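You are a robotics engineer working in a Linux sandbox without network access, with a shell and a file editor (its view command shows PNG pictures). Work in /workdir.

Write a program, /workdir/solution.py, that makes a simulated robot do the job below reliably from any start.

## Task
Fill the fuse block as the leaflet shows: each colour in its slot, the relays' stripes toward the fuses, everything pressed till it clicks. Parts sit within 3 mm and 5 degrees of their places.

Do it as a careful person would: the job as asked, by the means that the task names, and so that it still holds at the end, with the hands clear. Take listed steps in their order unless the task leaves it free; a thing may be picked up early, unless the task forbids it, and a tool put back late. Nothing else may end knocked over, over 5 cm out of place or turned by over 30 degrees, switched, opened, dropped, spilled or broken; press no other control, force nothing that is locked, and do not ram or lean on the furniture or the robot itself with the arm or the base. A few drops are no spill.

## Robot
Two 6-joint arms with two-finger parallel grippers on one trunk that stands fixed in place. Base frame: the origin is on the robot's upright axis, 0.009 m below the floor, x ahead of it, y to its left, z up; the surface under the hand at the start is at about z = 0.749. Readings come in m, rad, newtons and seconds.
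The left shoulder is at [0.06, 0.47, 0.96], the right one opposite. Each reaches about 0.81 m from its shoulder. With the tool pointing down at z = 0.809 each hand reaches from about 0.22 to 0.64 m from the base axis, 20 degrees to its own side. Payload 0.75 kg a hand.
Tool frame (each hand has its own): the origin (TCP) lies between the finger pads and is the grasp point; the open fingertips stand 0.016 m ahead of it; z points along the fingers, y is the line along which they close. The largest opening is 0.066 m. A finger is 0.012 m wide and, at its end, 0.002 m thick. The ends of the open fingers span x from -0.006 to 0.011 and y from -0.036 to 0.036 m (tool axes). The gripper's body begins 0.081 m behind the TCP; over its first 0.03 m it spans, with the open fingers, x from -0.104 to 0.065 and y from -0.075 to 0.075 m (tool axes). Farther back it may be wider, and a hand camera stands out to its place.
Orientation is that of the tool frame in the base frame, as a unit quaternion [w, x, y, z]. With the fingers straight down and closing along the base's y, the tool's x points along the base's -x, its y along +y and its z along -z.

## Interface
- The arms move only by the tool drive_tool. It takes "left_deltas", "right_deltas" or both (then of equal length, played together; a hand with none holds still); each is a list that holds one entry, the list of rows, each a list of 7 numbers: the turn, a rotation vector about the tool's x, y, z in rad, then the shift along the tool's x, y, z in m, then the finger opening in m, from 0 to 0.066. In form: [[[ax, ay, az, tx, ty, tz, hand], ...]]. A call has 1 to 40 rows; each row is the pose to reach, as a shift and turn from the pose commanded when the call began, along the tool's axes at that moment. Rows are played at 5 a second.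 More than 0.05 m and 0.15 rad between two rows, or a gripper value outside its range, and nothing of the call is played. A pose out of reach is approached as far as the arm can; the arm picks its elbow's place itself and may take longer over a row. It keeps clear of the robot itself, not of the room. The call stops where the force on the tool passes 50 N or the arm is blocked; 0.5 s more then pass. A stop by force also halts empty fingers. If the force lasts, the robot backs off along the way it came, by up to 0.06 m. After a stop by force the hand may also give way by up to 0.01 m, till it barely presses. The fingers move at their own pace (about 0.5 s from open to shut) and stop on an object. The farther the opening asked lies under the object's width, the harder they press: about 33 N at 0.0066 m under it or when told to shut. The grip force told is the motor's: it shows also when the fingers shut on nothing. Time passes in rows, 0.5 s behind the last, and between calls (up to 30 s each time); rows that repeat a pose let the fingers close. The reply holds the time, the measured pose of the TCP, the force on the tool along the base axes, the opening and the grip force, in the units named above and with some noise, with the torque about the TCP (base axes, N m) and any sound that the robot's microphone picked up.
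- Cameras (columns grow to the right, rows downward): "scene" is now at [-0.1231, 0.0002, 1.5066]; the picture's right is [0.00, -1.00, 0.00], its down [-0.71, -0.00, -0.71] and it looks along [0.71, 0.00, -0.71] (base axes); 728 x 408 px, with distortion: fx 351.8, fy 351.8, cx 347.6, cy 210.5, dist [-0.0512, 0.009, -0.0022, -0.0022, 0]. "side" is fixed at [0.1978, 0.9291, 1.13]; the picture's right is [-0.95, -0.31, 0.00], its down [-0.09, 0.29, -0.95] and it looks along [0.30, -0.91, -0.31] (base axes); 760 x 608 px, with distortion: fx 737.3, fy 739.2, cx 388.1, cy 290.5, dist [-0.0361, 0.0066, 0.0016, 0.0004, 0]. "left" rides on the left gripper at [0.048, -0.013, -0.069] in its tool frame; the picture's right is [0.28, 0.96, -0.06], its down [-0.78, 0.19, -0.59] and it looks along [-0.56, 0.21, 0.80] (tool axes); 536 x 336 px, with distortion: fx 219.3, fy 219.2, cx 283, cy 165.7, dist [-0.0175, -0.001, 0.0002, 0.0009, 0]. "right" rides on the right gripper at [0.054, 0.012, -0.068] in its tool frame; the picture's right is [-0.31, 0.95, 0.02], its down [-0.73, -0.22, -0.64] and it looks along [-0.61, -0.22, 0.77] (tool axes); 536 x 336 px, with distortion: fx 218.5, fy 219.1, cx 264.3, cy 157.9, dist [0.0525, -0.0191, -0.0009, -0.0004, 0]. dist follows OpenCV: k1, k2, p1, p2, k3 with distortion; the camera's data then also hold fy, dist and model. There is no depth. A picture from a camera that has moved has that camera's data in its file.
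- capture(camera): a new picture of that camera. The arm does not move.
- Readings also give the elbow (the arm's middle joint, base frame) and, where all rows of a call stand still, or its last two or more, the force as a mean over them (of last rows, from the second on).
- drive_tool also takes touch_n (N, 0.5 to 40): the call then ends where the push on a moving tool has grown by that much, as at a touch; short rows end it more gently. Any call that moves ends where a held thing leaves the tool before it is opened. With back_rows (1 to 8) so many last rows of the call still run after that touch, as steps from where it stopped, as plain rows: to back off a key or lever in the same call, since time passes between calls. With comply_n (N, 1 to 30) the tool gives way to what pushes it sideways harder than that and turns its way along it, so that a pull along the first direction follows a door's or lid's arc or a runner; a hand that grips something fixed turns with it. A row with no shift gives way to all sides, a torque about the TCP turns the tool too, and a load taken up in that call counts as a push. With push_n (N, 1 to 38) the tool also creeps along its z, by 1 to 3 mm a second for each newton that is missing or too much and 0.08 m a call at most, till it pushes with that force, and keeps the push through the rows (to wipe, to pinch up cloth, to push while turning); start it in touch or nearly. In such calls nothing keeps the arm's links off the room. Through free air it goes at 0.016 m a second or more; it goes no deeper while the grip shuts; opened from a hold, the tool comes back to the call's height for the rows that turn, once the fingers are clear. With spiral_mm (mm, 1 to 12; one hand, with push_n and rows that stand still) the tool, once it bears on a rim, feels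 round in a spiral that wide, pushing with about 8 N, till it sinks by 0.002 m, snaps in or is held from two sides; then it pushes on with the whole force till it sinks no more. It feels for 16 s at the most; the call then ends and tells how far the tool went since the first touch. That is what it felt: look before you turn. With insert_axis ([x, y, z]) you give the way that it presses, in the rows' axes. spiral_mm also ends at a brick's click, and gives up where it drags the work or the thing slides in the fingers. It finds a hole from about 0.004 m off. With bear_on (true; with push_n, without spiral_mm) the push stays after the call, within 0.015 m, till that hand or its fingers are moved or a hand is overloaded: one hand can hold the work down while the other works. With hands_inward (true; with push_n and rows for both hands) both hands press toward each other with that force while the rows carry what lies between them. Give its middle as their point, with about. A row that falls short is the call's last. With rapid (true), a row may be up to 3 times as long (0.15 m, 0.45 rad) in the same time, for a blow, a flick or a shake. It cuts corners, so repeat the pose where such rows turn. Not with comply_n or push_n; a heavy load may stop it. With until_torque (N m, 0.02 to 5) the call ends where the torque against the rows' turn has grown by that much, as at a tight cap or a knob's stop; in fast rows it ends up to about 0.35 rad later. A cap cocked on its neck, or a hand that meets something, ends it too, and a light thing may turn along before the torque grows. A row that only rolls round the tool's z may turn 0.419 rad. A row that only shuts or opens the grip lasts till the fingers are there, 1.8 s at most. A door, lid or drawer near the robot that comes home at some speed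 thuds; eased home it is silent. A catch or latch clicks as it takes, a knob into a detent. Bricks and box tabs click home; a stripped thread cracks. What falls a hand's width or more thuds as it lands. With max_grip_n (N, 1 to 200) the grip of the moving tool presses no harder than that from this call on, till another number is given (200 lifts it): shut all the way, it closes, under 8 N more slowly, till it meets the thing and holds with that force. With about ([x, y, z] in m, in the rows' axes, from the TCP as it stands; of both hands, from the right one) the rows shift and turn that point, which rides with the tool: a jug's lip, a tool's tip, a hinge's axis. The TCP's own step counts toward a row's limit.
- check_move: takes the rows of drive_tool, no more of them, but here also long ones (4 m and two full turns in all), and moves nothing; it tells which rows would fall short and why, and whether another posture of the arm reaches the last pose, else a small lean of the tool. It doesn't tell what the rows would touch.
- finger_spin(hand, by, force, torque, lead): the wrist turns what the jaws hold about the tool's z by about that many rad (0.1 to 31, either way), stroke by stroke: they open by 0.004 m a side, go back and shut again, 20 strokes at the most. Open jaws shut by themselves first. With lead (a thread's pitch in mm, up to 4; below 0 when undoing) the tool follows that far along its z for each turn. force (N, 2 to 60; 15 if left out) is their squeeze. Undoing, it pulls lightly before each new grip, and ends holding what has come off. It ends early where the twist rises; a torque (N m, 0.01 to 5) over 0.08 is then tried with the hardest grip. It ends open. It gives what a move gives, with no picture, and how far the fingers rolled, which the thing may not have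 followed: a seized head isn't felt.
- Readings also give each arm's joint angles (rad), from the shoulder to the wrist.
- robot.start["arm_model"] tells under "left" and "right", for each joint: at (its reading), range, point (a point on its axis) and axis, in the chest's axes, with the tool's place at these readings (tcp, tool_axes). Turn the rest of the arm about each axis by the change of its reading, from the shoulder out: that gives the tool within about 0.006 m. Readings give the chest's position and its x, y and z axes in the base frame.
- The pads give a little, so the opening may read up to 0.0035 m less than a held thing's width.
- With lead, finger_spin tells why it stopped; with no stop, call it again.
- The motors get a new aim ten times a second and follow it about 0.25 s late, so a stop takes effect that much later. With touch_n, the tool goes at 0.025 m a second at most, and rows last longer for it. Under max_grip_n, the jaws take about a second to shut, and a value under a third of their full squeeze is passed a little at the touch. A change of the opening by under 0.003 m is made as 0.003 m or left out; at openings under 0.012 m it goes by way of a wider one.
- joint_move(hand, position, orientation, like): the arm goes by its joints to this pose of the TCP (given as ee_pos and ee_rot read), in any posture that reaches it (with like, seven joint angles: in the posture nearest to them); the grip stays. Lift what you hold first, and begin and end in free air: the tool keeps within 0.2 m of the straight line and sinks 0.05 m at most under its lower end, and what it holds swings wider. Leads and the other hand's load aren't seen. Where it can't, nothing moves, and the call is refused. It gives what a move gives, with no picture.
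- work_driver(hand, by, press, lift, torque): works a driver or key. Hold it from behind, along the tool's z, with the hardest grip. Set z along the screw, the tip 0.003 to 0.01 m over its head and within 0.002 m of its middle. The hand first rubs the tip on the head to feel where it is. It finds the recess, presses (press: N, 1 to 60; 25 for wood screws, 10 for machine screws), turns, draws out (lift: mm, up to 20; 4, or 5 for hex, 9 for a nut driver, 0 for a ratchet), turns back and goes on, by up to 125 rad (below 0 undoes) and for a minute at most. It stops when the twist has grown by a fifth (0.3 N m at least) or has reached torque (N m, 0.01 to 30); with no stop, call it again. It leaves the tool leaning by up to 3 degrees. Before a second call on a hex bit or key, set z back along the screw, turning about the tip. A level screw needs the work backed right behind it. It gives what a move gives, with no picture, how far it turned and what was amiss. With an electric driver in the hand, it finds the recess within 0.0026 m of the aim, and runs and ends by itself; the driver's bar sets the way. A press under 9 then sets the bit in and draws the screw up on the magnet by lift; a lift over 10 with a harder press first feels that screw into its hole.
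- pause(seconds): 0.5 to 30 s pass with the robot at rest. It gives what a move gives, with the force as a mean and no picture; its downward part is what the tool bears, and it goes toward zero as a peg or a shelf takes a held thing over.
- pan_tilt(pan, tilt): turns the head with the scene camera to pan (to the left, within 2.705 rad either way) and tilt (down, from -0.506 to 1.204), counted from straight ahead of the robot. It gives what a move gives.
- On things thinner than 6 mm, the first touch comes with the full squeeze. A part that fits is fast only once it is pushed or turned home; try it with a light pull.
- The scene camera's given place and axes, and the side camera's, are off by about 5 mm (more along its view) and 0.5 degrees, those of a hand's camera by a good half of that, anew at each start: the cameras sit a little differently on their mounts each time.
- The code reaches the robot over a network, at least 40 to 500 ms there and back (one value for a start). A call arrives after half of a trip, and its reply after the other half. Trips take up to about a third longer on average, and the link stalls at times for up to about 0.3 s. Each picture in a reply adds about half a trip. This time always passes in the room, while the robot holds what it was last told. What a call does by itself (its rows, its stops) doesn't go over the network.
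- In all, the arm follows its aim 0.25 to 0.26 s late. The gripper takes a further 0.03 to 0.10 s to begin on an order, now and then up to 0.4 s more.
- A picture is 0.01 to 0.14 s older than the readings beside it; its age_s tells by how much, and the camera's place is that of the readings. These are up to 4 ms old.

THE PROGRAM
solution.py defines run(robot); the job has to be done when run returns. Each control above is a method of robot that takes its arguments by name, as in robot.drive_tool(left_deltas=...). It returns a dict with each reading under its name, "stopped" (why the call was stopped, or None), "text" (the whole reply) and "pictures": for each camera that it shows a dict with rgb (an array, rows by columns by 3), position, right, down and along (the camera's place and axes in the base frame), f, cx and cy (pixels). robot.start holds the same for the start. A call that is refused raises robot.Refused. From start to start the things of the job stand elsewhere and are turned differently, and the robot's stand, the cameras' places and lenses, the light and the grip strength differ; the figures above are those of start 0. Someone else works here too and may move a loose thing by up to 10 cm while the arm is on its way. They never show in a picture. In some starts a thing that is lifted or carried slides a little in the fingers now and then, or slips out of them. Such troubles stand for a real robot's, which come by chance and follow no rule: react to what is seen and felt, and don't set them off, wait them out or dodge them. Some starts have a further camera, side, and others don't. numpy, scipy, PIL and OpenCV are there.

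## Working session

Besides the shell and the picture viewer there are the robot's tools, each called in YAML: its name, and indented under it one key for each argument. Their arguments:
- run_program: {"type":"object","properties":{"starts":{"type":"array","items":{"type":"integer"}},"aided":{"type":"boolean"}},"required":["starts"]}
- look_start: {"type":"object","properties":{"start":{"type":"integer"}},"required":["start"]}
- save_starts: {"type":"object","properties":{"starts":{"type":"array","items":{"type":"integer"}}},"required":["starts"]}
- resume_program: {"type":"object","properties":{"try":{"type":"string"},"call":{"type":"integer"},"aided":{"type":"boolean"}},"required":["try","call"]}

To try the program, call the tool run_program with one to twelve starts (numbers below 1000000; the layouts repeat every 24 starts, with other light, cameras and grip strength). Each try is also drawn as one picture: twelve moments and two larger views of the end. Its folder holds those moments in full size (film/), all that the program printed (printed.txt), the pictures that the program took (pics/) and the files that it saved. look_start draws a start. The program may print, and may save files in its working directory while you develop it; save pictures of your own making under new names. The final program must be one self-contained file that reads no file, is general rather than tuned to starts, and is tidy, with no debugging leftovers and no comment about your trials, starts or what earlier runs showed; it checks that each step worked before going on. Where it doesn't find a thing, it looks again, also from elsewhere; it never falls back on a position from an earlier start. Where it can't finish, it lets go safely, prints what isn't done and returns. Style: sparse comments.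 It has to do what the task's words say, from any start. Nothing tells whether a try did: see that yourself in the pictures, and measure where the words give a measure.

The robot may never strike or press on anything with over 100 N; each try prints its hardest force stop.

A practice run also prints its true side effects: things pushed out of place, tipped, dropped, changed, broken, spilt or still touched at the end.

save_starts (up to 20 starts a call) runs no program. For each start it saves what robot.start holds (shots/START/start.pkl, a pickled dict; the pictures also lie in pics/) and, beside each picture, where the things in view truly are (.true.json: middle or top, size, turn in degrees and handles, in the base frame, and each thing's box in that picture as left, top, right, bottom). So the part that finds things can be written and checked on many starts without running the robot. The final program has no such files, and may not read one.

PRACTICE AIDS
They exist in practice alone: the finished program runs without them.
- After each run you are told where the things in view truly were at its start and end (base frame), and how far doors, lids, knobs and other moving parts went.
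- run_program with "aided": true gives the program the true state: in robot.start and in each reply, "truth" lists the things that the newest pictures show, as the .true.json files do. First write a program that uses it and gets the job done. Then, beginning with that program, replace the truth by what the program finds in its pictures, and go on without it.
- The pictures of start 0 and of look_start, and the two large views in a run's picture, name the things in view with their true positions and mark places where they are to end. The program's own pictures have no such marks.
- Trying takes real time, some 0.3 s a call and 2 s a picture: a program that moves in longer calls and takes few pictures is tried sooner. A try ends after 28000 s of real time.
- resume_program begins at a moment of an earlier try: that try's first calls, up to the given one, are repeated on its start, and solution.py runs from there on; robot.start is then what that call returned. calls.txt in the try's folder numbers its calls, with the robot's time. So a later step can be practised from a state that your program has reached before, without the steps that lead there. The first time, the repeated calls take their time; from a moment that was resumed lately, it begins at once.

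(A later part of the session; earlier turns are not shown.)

run_program:
  starts: [2018,2019,2020,2021]

```text
start 2018: the program ran to its end; ended at 1327 s after 834 calls; force stops 0; side effects: none; picture: runs/065_start2018/film.png
truly, at the start (base frame, m): fuse block middle [0.495, -0.103, 0.782], turned -99.0 degrees; cube relay middle [0.34, -0.288, 0.762], turned -62.0 degrees; cube relay middle [0.445, -0.376, 0.777], turned 27.0 degrees; cube relay middle [0.456, -0.322, 0.777], turned -101.0 degrees; cube relay middle [0.368, -0.486, 0.762], turned 85.0 degrees; cube relay middle [0.363, -0.228, 0.762], turned -57.0 degrees; flasher can middle [0.222, -0.397, 0.763], turned 167.0 degrees; blade fuse middle [0.416, 0.289, 0.752], turned 61.0 degrees; blade fuse middle [0.718, 0.255, 0.752], turned -50.0 degrees; blade fuse middle [0.497, 0.336, 0.752], turned 136.0 degrees; blade fuse middle [0.621, 0.309, 0.752], turned 169.0 degrees; blade fuse middle [0.435, 0.117, 0.755], turned -111.0 degrees; blade fuse middle [0.595, 0.255, 0.755], turned -155.0 degrees; blade fuse middle [0.521, 0.166, 0.775], turned -99.0 degrees; blade fuse middle [0.565, 0.159, 0.775], turned -99.0 degrees; blade fuse middle [0.304, -0.06, 0.752], turned -82.0 degrees
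truly, at the end (base frame, m): fuse block middle [0.495, -0.103, 0.782], turned -99.0 degrees; cube relay middle [0.531, -0.131, 0.806], turned -100.0 degrees; cube relay middle [0.524, -0.176, 0.806], turned -99.0 degrees; cube relay middle [0.538, -0.087, 0.806], turned -100.0 degrees; cube relay middle [0.552, 0.002, 0.806], turned -98.0 degrees; cube relay middle [0.545, -0.043, 0.806], turned -98.0 degrees; flasher can middle [0.517, -0.22, 0.809], turned 78.0 degrees; blade fuse middle [0.45, -0.119, 0.803], turned 81.0 degrees; blade fuse middle [0.471, -0.214, 0.804], turned 81.0 degrees; blade fuse middle [0.443, -0.163, 0.803], turned 81.0 degrees; blade fuse middle [0.457, -0.074, 0.803], turned 81.0 degrees; blade fuse middle [0.478, -0.169, 0.803], turned 81.0 degrees; blade fuse middle [0.5, -0.035, 0.803], turned 81.0 degrees; blade fuse middle [0.471, 0.015, 0.803], turned -99.0 degrees; blade fuse middle [0.464, -0.029, 0.803], turned -99.0 degrees; blade fuse middle [0.485, -0.125, 0.803], turned 81.0 degrees
18 of 18 parts are seated.

start 2019: the program ran to its end; ended at 1481 s after 921 calls; force stops 0; side effects: none; picture: runs/065_start2019/film.png
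truly, at the start (base frame, m): fuse block middle [0.498, -0.033, 0.769], turned -103.0 degrees; cube relay middle [0.389, -0.376, 0.749], turned 100.0 degrees; cube relay middle [0.501, 0.254, 0.764], turned -85.0 degrees; cube relay middle [0.525, 0.319, 0.764], turned -148.0 degrees; cube relay middle [0.44, 0.308, 0.757], turned 120.0 degrees; cube relay middle [0.663, -0.28, 0.749], turned -37.0 degrees; flasher can middle [0.373, -0.31, 0.75], turned -141.0 degrees; blade fuse middle [0.345, 0.107, 0.739], turned -7.0 degrees; blade fuse middle [0.512, 0.423, 0.739], turned -40.0 degrees; blade fuse middle [0.268, 0.264, 0.739], turned 73.0 degrees; blade fuse middle [0.402, 0.364, 0.739], turned 135.0 degrees; blade fuse middle [0.294, -0.017, 0.739], turned -32.0 degrees; blade fuse middle [0.56, 0.146, 0.739], turned 68.0 degrees; blade fuse middle [0.48, -0.308, 0.762], turned -90.0 degrees; blade fuse middle [0.524, -0.308, 0.762], turned -90.0 degrees; blade fuse middle [0.685, 0.322, 0.739], turned 162.0 degrees
truly, at the end (base frame, m): fuse block middle [0.497, -0.033, 0.769], turned -103.0 degrees; cube relay middle [0.542, -0.02, 0.793], turned -102.0 degrees; cube relay middle [0.552, 0.024, 0.793], turned -104.0 degrees; cube relay middle [0.562, 0.067, 0.793], turned -104.0 degrees; cube relay middle [0.531, -0.064, 0.793], turned -104.0 degrees; cube relay middle [0.521, -0.108, 0.793], turned -104.0 degrees; flasher can middle [0.511, -0.152, 0.796], turned -105.0 degrees; blade fuse middle [0.517, 0.078, 0.79], turned 77.0 degrees; blade fuse middle [0.507, 0.034, 0.79], turned 77.0 degrees; blade fuse middle [0.497, -0.009, 0.79], turned 77.0 degrees; blade fuse middle [0.462, -0.001, 0.79], turned 77.0 degrees; blade fuse middle [0.472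, 0.043, 0.79], turned 77.0 degrees; blade fuse middle [0.466, -0.142, 0.79], turned 77.0 degrees; blade fuse middle [0.486, -0.054, 0.79], turned -103.0 degrees; blade fuse middle [0.476, -0.098, 0.79], turned -103.0 degrees; blade fuse middle [0.482, 0.086, 0.79], turned 77.0 degrees
A step failed: the part slipped out
A step failed: the grip missed
18 of 18 parts are seated.

start 2020: the program ran to its end; ended at 1284 s after 779 calls; force stops 0; side effects: none; picture: runs/065_start2020/film.png
truly, at the start (base frame, m): fuse block middle [0.521, -0.037, 0.783], turned -104.0 degrees; cube relay middle [0.497, -0.466, 0.763], turned 21.0 degrees; cube relay middle [0.472, -0.321, 0.777], turned 71.0 degrees; cube relay middle [0.456, -0.243, 0.777], turned -91.0 degrees; cube relay middle [0.592, -0.385, 0.763], turned 74.0 degrees; cube relay middle [0.597, -0.332, 0.763], turned 22.0 degrees; flasher can middle [0.436, -0.426, 0.764], turned 95.0 degrees; blade fuse middle [0.307, 0.067, 0.753], turned 13.0 degrees; blade fuse middle [0.697, 0.398, 0.753], turned 13.0 degrees; blade fuse middle [0.631, 0.108, 0.759], turned 33.0 degrees; blade fuse middle [0.394, 0.243, 0.753], turned -88.0 degrees; blade fuse middle [0.456, 0.363, 0.753], turned 13.0 degrees; blade fuse middle [0.402, -0.016, 0.753], turned -113.0 degrees; blade fuse middle [0.54, 0.228, 0.776], turned -106.0 degrees; blade fuse middle [0.582, 0.216, 0.776], turned -106.0 degrees; blade fuse middle [0.519, 0.426, 0.753], turned -140.0 degrees
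truly, at the end (base frame, m): fuse block middle [0.52, -0.036, 0.783], turned -105.0 degrees; cube relay middle [0.552, -0.068, 0.807], turned -105.0 degrees; cube relay middle [0.541, -0.111, 0.807], turned -105.0 degrees; cube relay middle [0.587, 0.063, 0.807], turned -105.0 degrees; cube relay middle [0.564, -0.024, 0.807], turned -105.0 degrees; cube relay middle [0.576, 0.019, 0.807], turned -104.0 degrees; flasher can middle [0.53, -0.155, 0.81], turned -105.0 degrees; blade fuse middle [0.473, -0.047, 0.804], turned 75.0 degrees; blade fuse middle [0.531, 0.031, 0.804], turned 75.0 degrees; blade fuse middle [0.462, -0.091, 0.804], turned 75.0 degrees; blade fuse middle [0.508, -0.056, 0.804], turned 75.0 degrees; blade fuse middle [0.497, -0.099, 0.804], turned 75.0 degrees; blade fuse middle [0.485, -0.143, 0.804], turned 75.0 degrees; blade fuse middle [0.508, 0.084, 0.804], turned -105.0 degrees; blade fuse middle [0.496, 0.04, 0.804], turned -105.0 degrees; blade fuse middle [0.485, -0.003, 0.804], turned 75.0 degrees
18 of 18 parts are seated.

start 2021: the program ran to its end; ended at 1241 s after 799 calls; force stops 0; side effects: none; picture: runs/065_start2021/film.png
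truly, at the start (base frame, m): fuse block middle [0.535, 0.014, 0.77], turned -85.0 degrees; cube relay middle [0.668, -0.321, 0.75], turned -107.0 degrees; cube relay middle [0.529, -0.22, 0.764], turned -102.0 degrees; cube relay middle [0.528, -0.275, 0.764], turned -132.0 degrees; cube relay middle [0.461, -0.328, 0.758], turned 0.0 degrees; cube relay middle [0.402, -0.293, 0.75], turned -113.0 degrees; flasher can middle [0.595, -0.411, 0.751], turned 131.0 degrees; blade fuse middle [0.488, 0.393, 0.74], turned -82.0 degrees; blade fuse middle [0.682, 0.309, 0.74], turned -152.0 degrees; blade fuse middle [0.346, 0.358, 0.74], turned 36.0 degrees; blade fuse middle [0.312, 0.005, 0.74], turned 101.0 degrees; blade fuse middle [0.612, 0.206, 0.745], turned -160.0 degrees; blade fuse middle [0.513, 0.371, 0.745], turned -64.0 degrees; blade fuse middle [0.496, 0.295, 0.756], turned -67.0 degrees; blade fuse middle [0.52, 0.272, 0.763], turned -81.0 degrees; blade fuse middle [0.644, 0.42, 0.74], turned -170.0 degrees
truly, at the end (base frame, m): fuse block middle [0.535, 0.014, 0.77], turned -85.0 degrees; cube relay middle [0.573, 0.04, 0.794], turned -86.0 degrees; cube relay middle [0.582, -0.05, 0.794], turned -85.0 degrees; cube relay middle [0.577, -0.005, 0.794], turned -85.0 degrees; cube relay middle [0.564, 0.129, 0.794], turned -85.0 degrees; cube relay middle [0.568, 0.085, 0.794], turned -85.0 degrees; flasher can middle [0.586, -0.095, 0.797], turned -86.0 degrees; blade fuse middle [0.496, -0.013, 0.791], turned 95.0 degrees; blade fuse middle [0.523, 0.08, 0.791], turned 95.0 degrees; blade fuse middle [0.527, 0.036, 0.791], turned 95.0 degrees; blade fuse middle [0.491, 0.032, 0.791], turned 95.0 degrees; blade fuse middle [0.487, 0.077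, 0.791], turned 95.0 degrees; blade fuse middle [0.54, -0.099, 0.791], turned 95.0 degrees; blade fuse middle [0.483, 0.122, 0.791], turned -85.0 degrees; blade fuse middle [0.536, -0.054, 0.791], turned -85.0 degrees; blade fuse middle [0.531, -0.009, 0.791], turned 95.0 degrees
18 of 18 parts are seated.
```

```bash
cd /workdir && cat endv.py && python3 endv.py 065 && ls -la v/a.png v/b.png && for s in 2018 2019 2020 2021; do echo == $s; cat runs/065_start$s/printed.txt; done; md5sum solution.py
```

```text
import sys,glob
from PIL import Image,ImageDraw
ds=sorted(glob.glob(f'runs/{int(sys.argv[1]):03d}_*'))
for k,name in ((0,'a'),(3,'b')):
    M=Image.new('RGB',(536*3+420,336*3))
    for r,d in enumerate(ds[k:k+3]):
        P=sorted(glob.glob(d+'/pics/*.png'),key=lambda f:int(f.split('/')[-1].split('_')[0]))[-6:]
        for c,f in enumerate((P[1],P[3],P[5])): M.paste(Image.open(f).convert('RGB').resize((536,336)),(536*c,336*r))
        e=Image.open(sorted(glob.glob(d+'/film/*'))[-1]).convert('RGB'); w,h=e.size
        M.paste(e.crop((int(w*.3),int(h*.08),int(w*.7),int(h*.08+w*.32))).resize((420,336),Image.LANCZOS),(536*3,336*r))
        ImageDraw.Draw(M).text((4,336*r+4),d[5:],(255,255,0),font_size=18,stroke_width=2,stroke_fill=0)
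    M.save(f'v/{name}.png')
-rw-r--r-- 1 agent agent 2914592 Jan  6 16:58 v/a.png
-rw-r--r-- 1 agent agent  953243 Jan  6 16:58 v/b.png
== 2018
18 of 18 parts are seated.
== 2019
A step failed: the part slipped out
A step failed: the grip missed
18 of 18 parts are seated.
== 2020
18 of 18 parts are seated.
== 2021
18 of 18 parts are seated.
58f019a0c4de5b2cffbc177b125d9bc0  solution.py
```

View /workdir/runs/065_start2019/film.png

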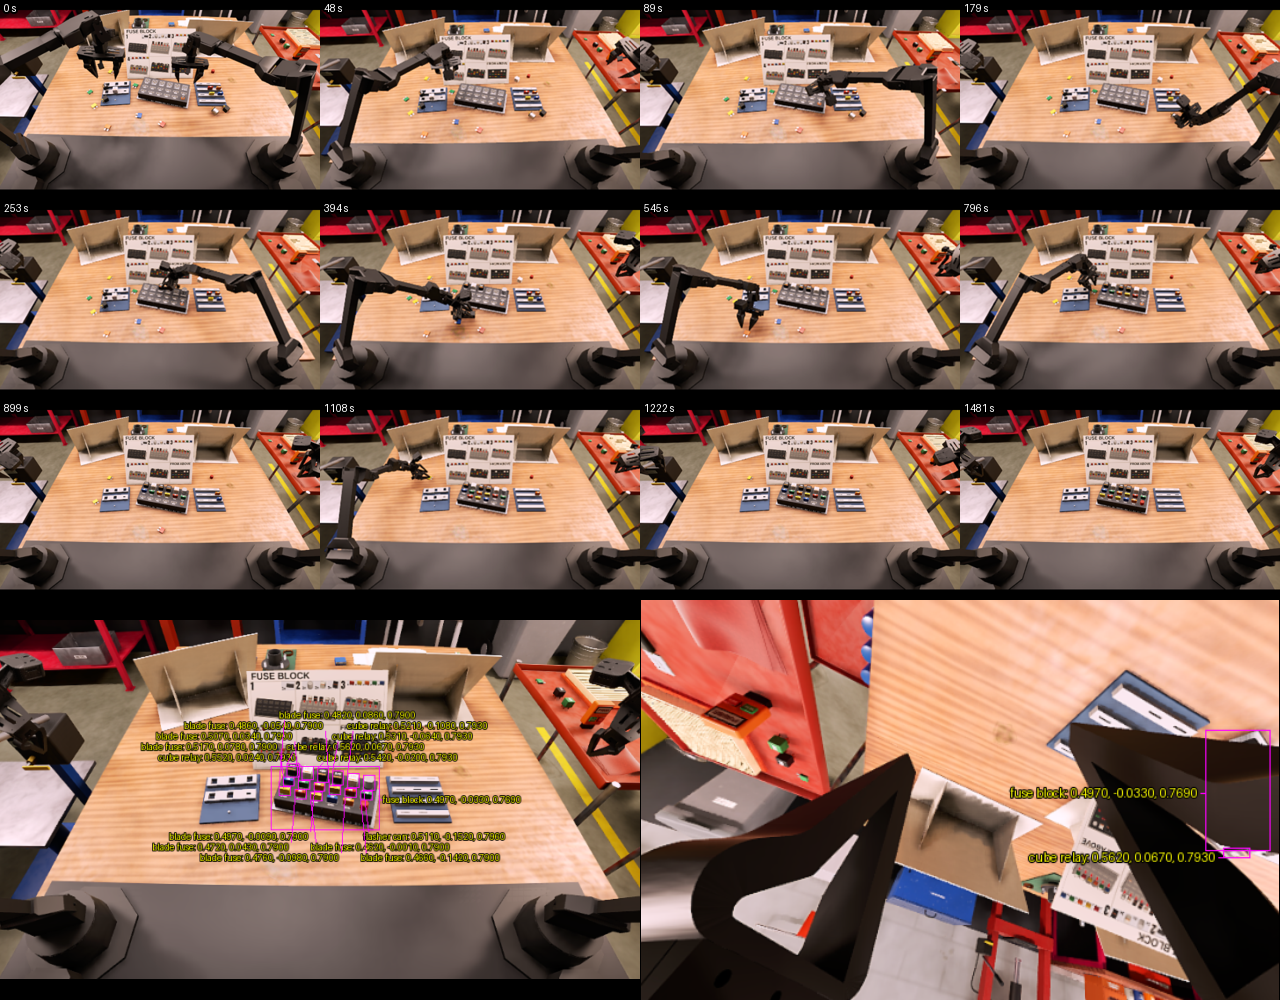

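View /workdir/v/a.png

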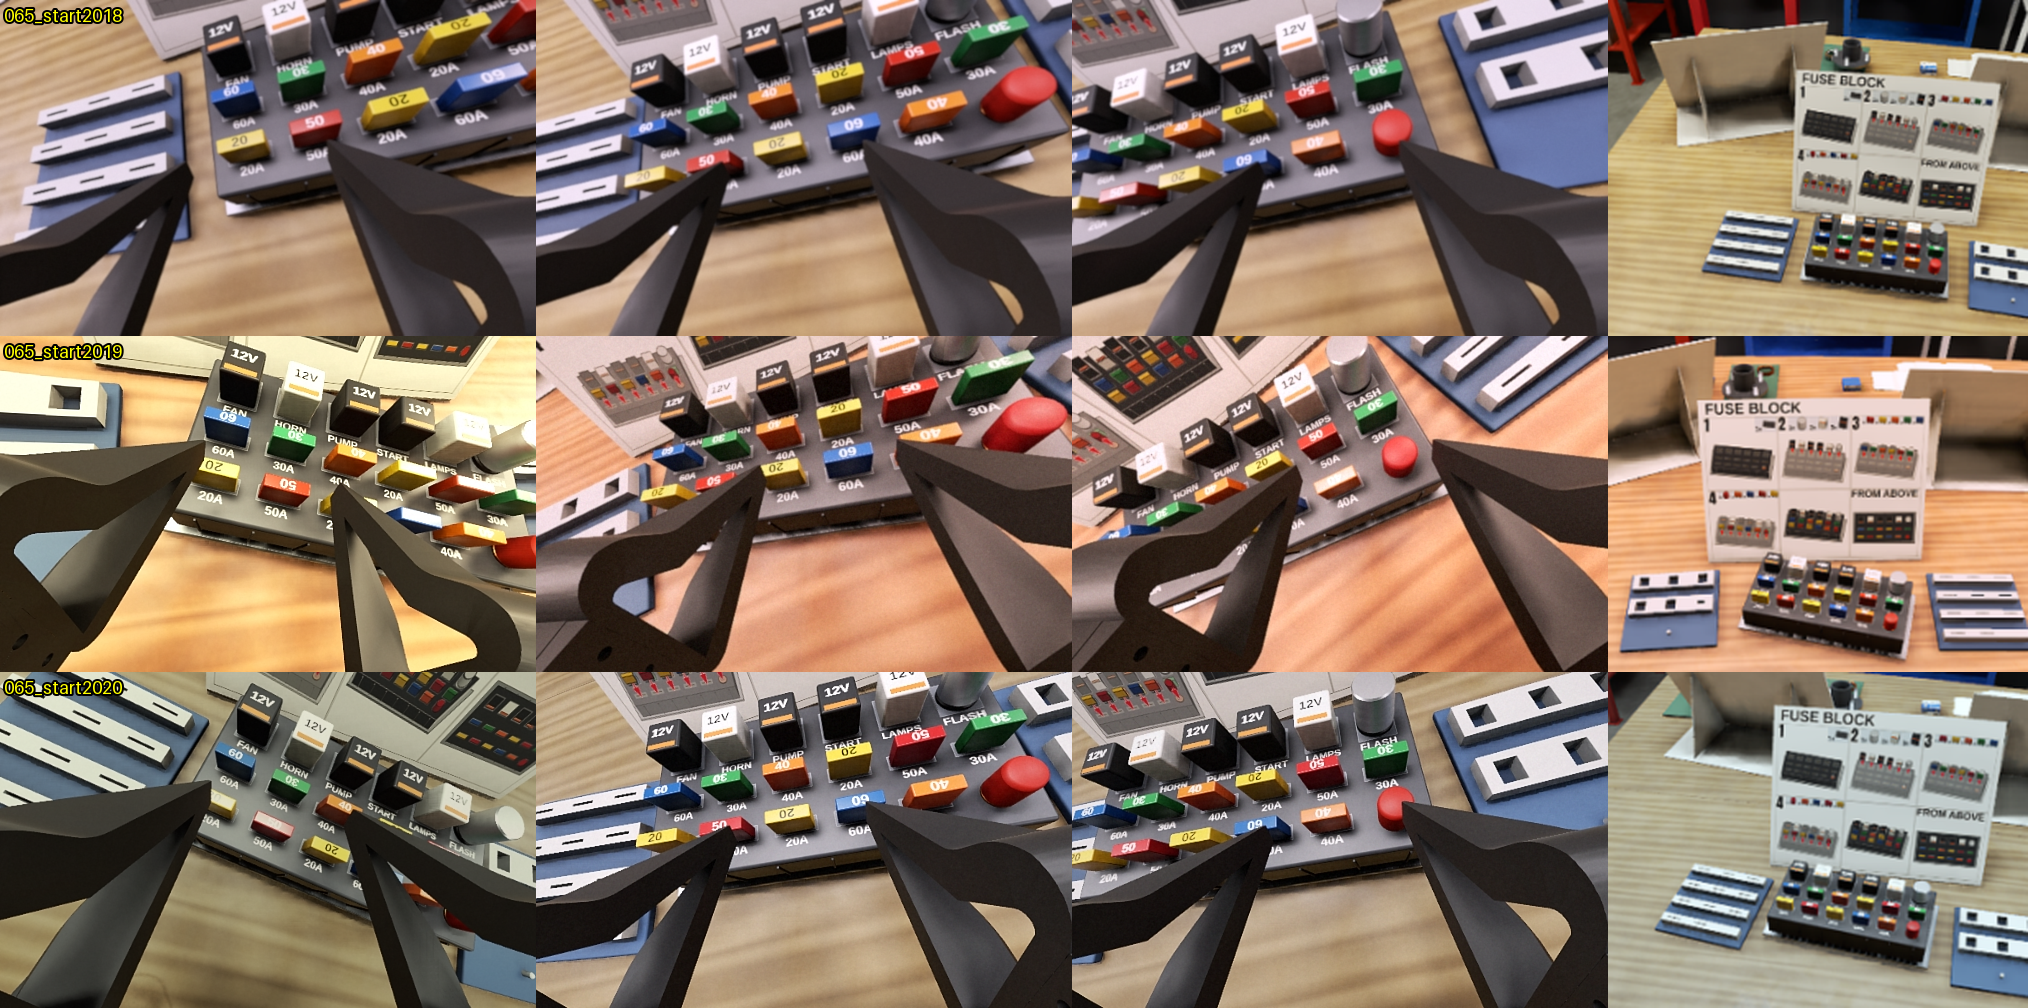

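View /workdir/v/b.png

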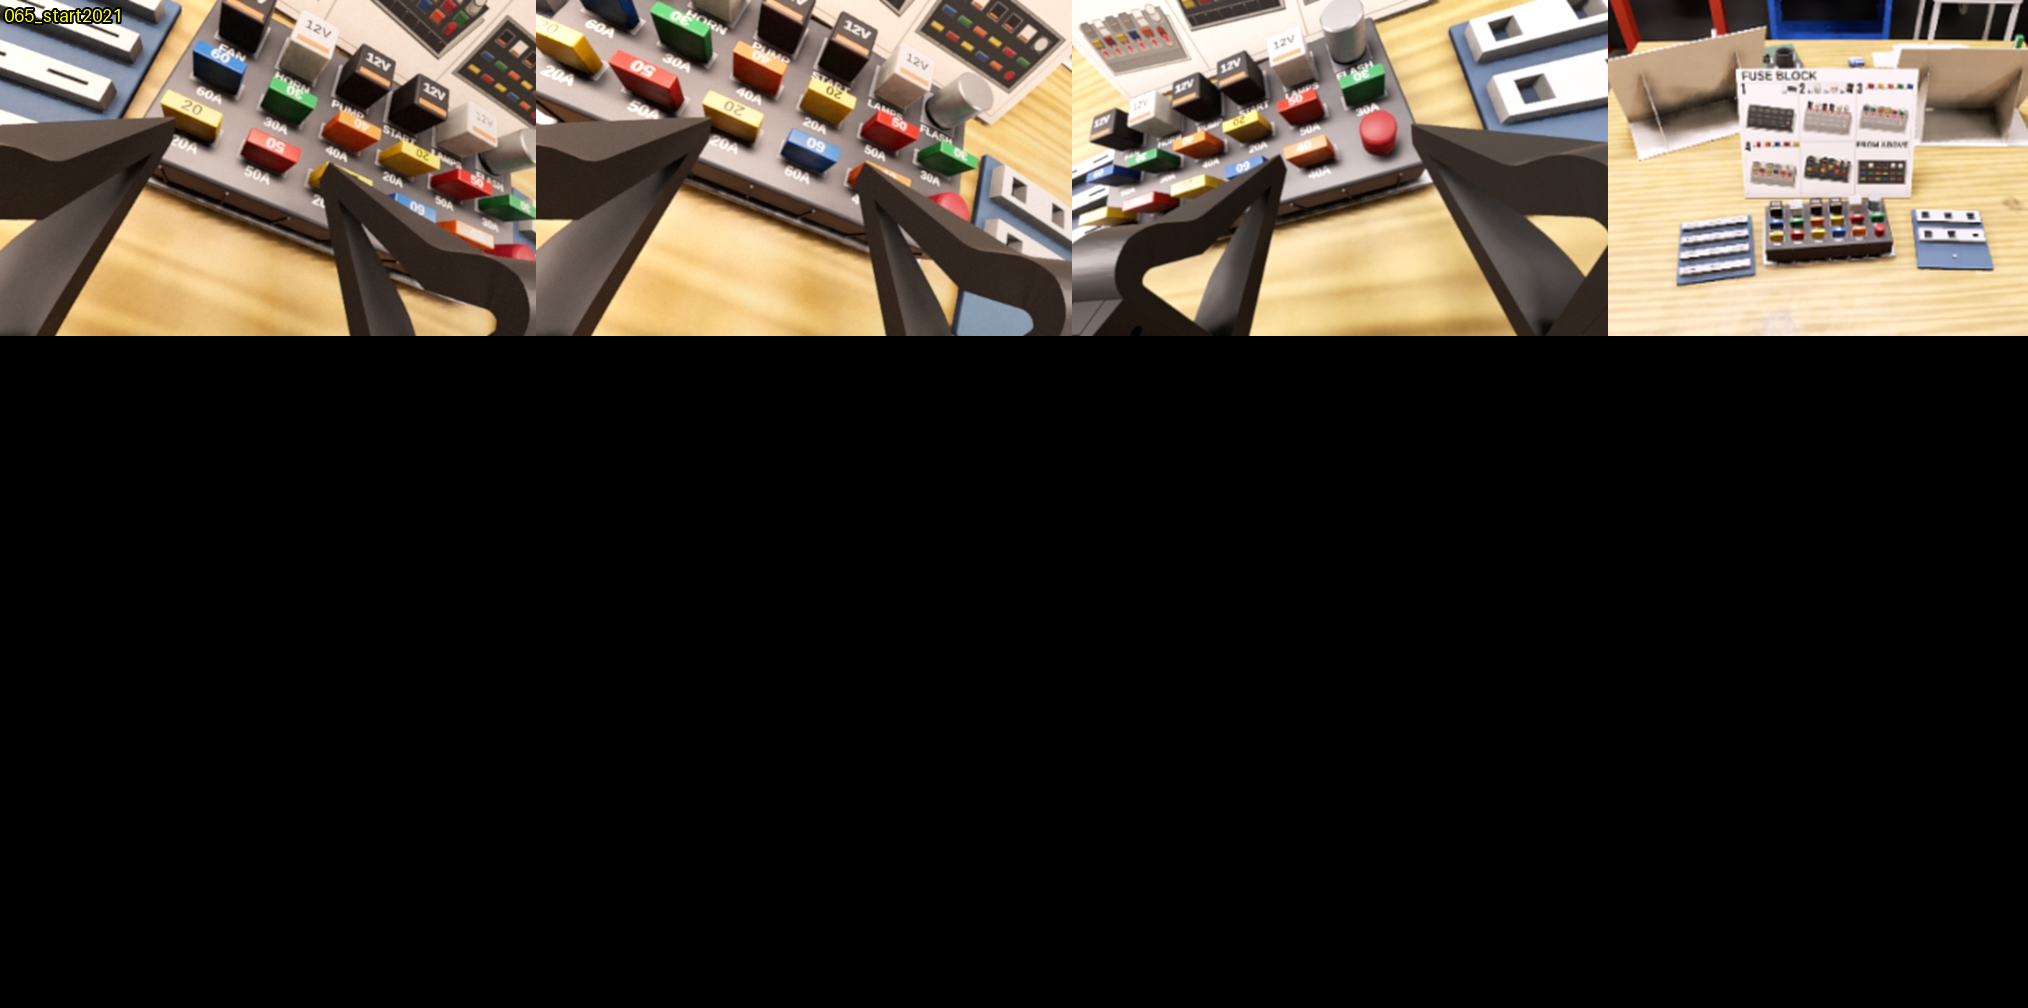

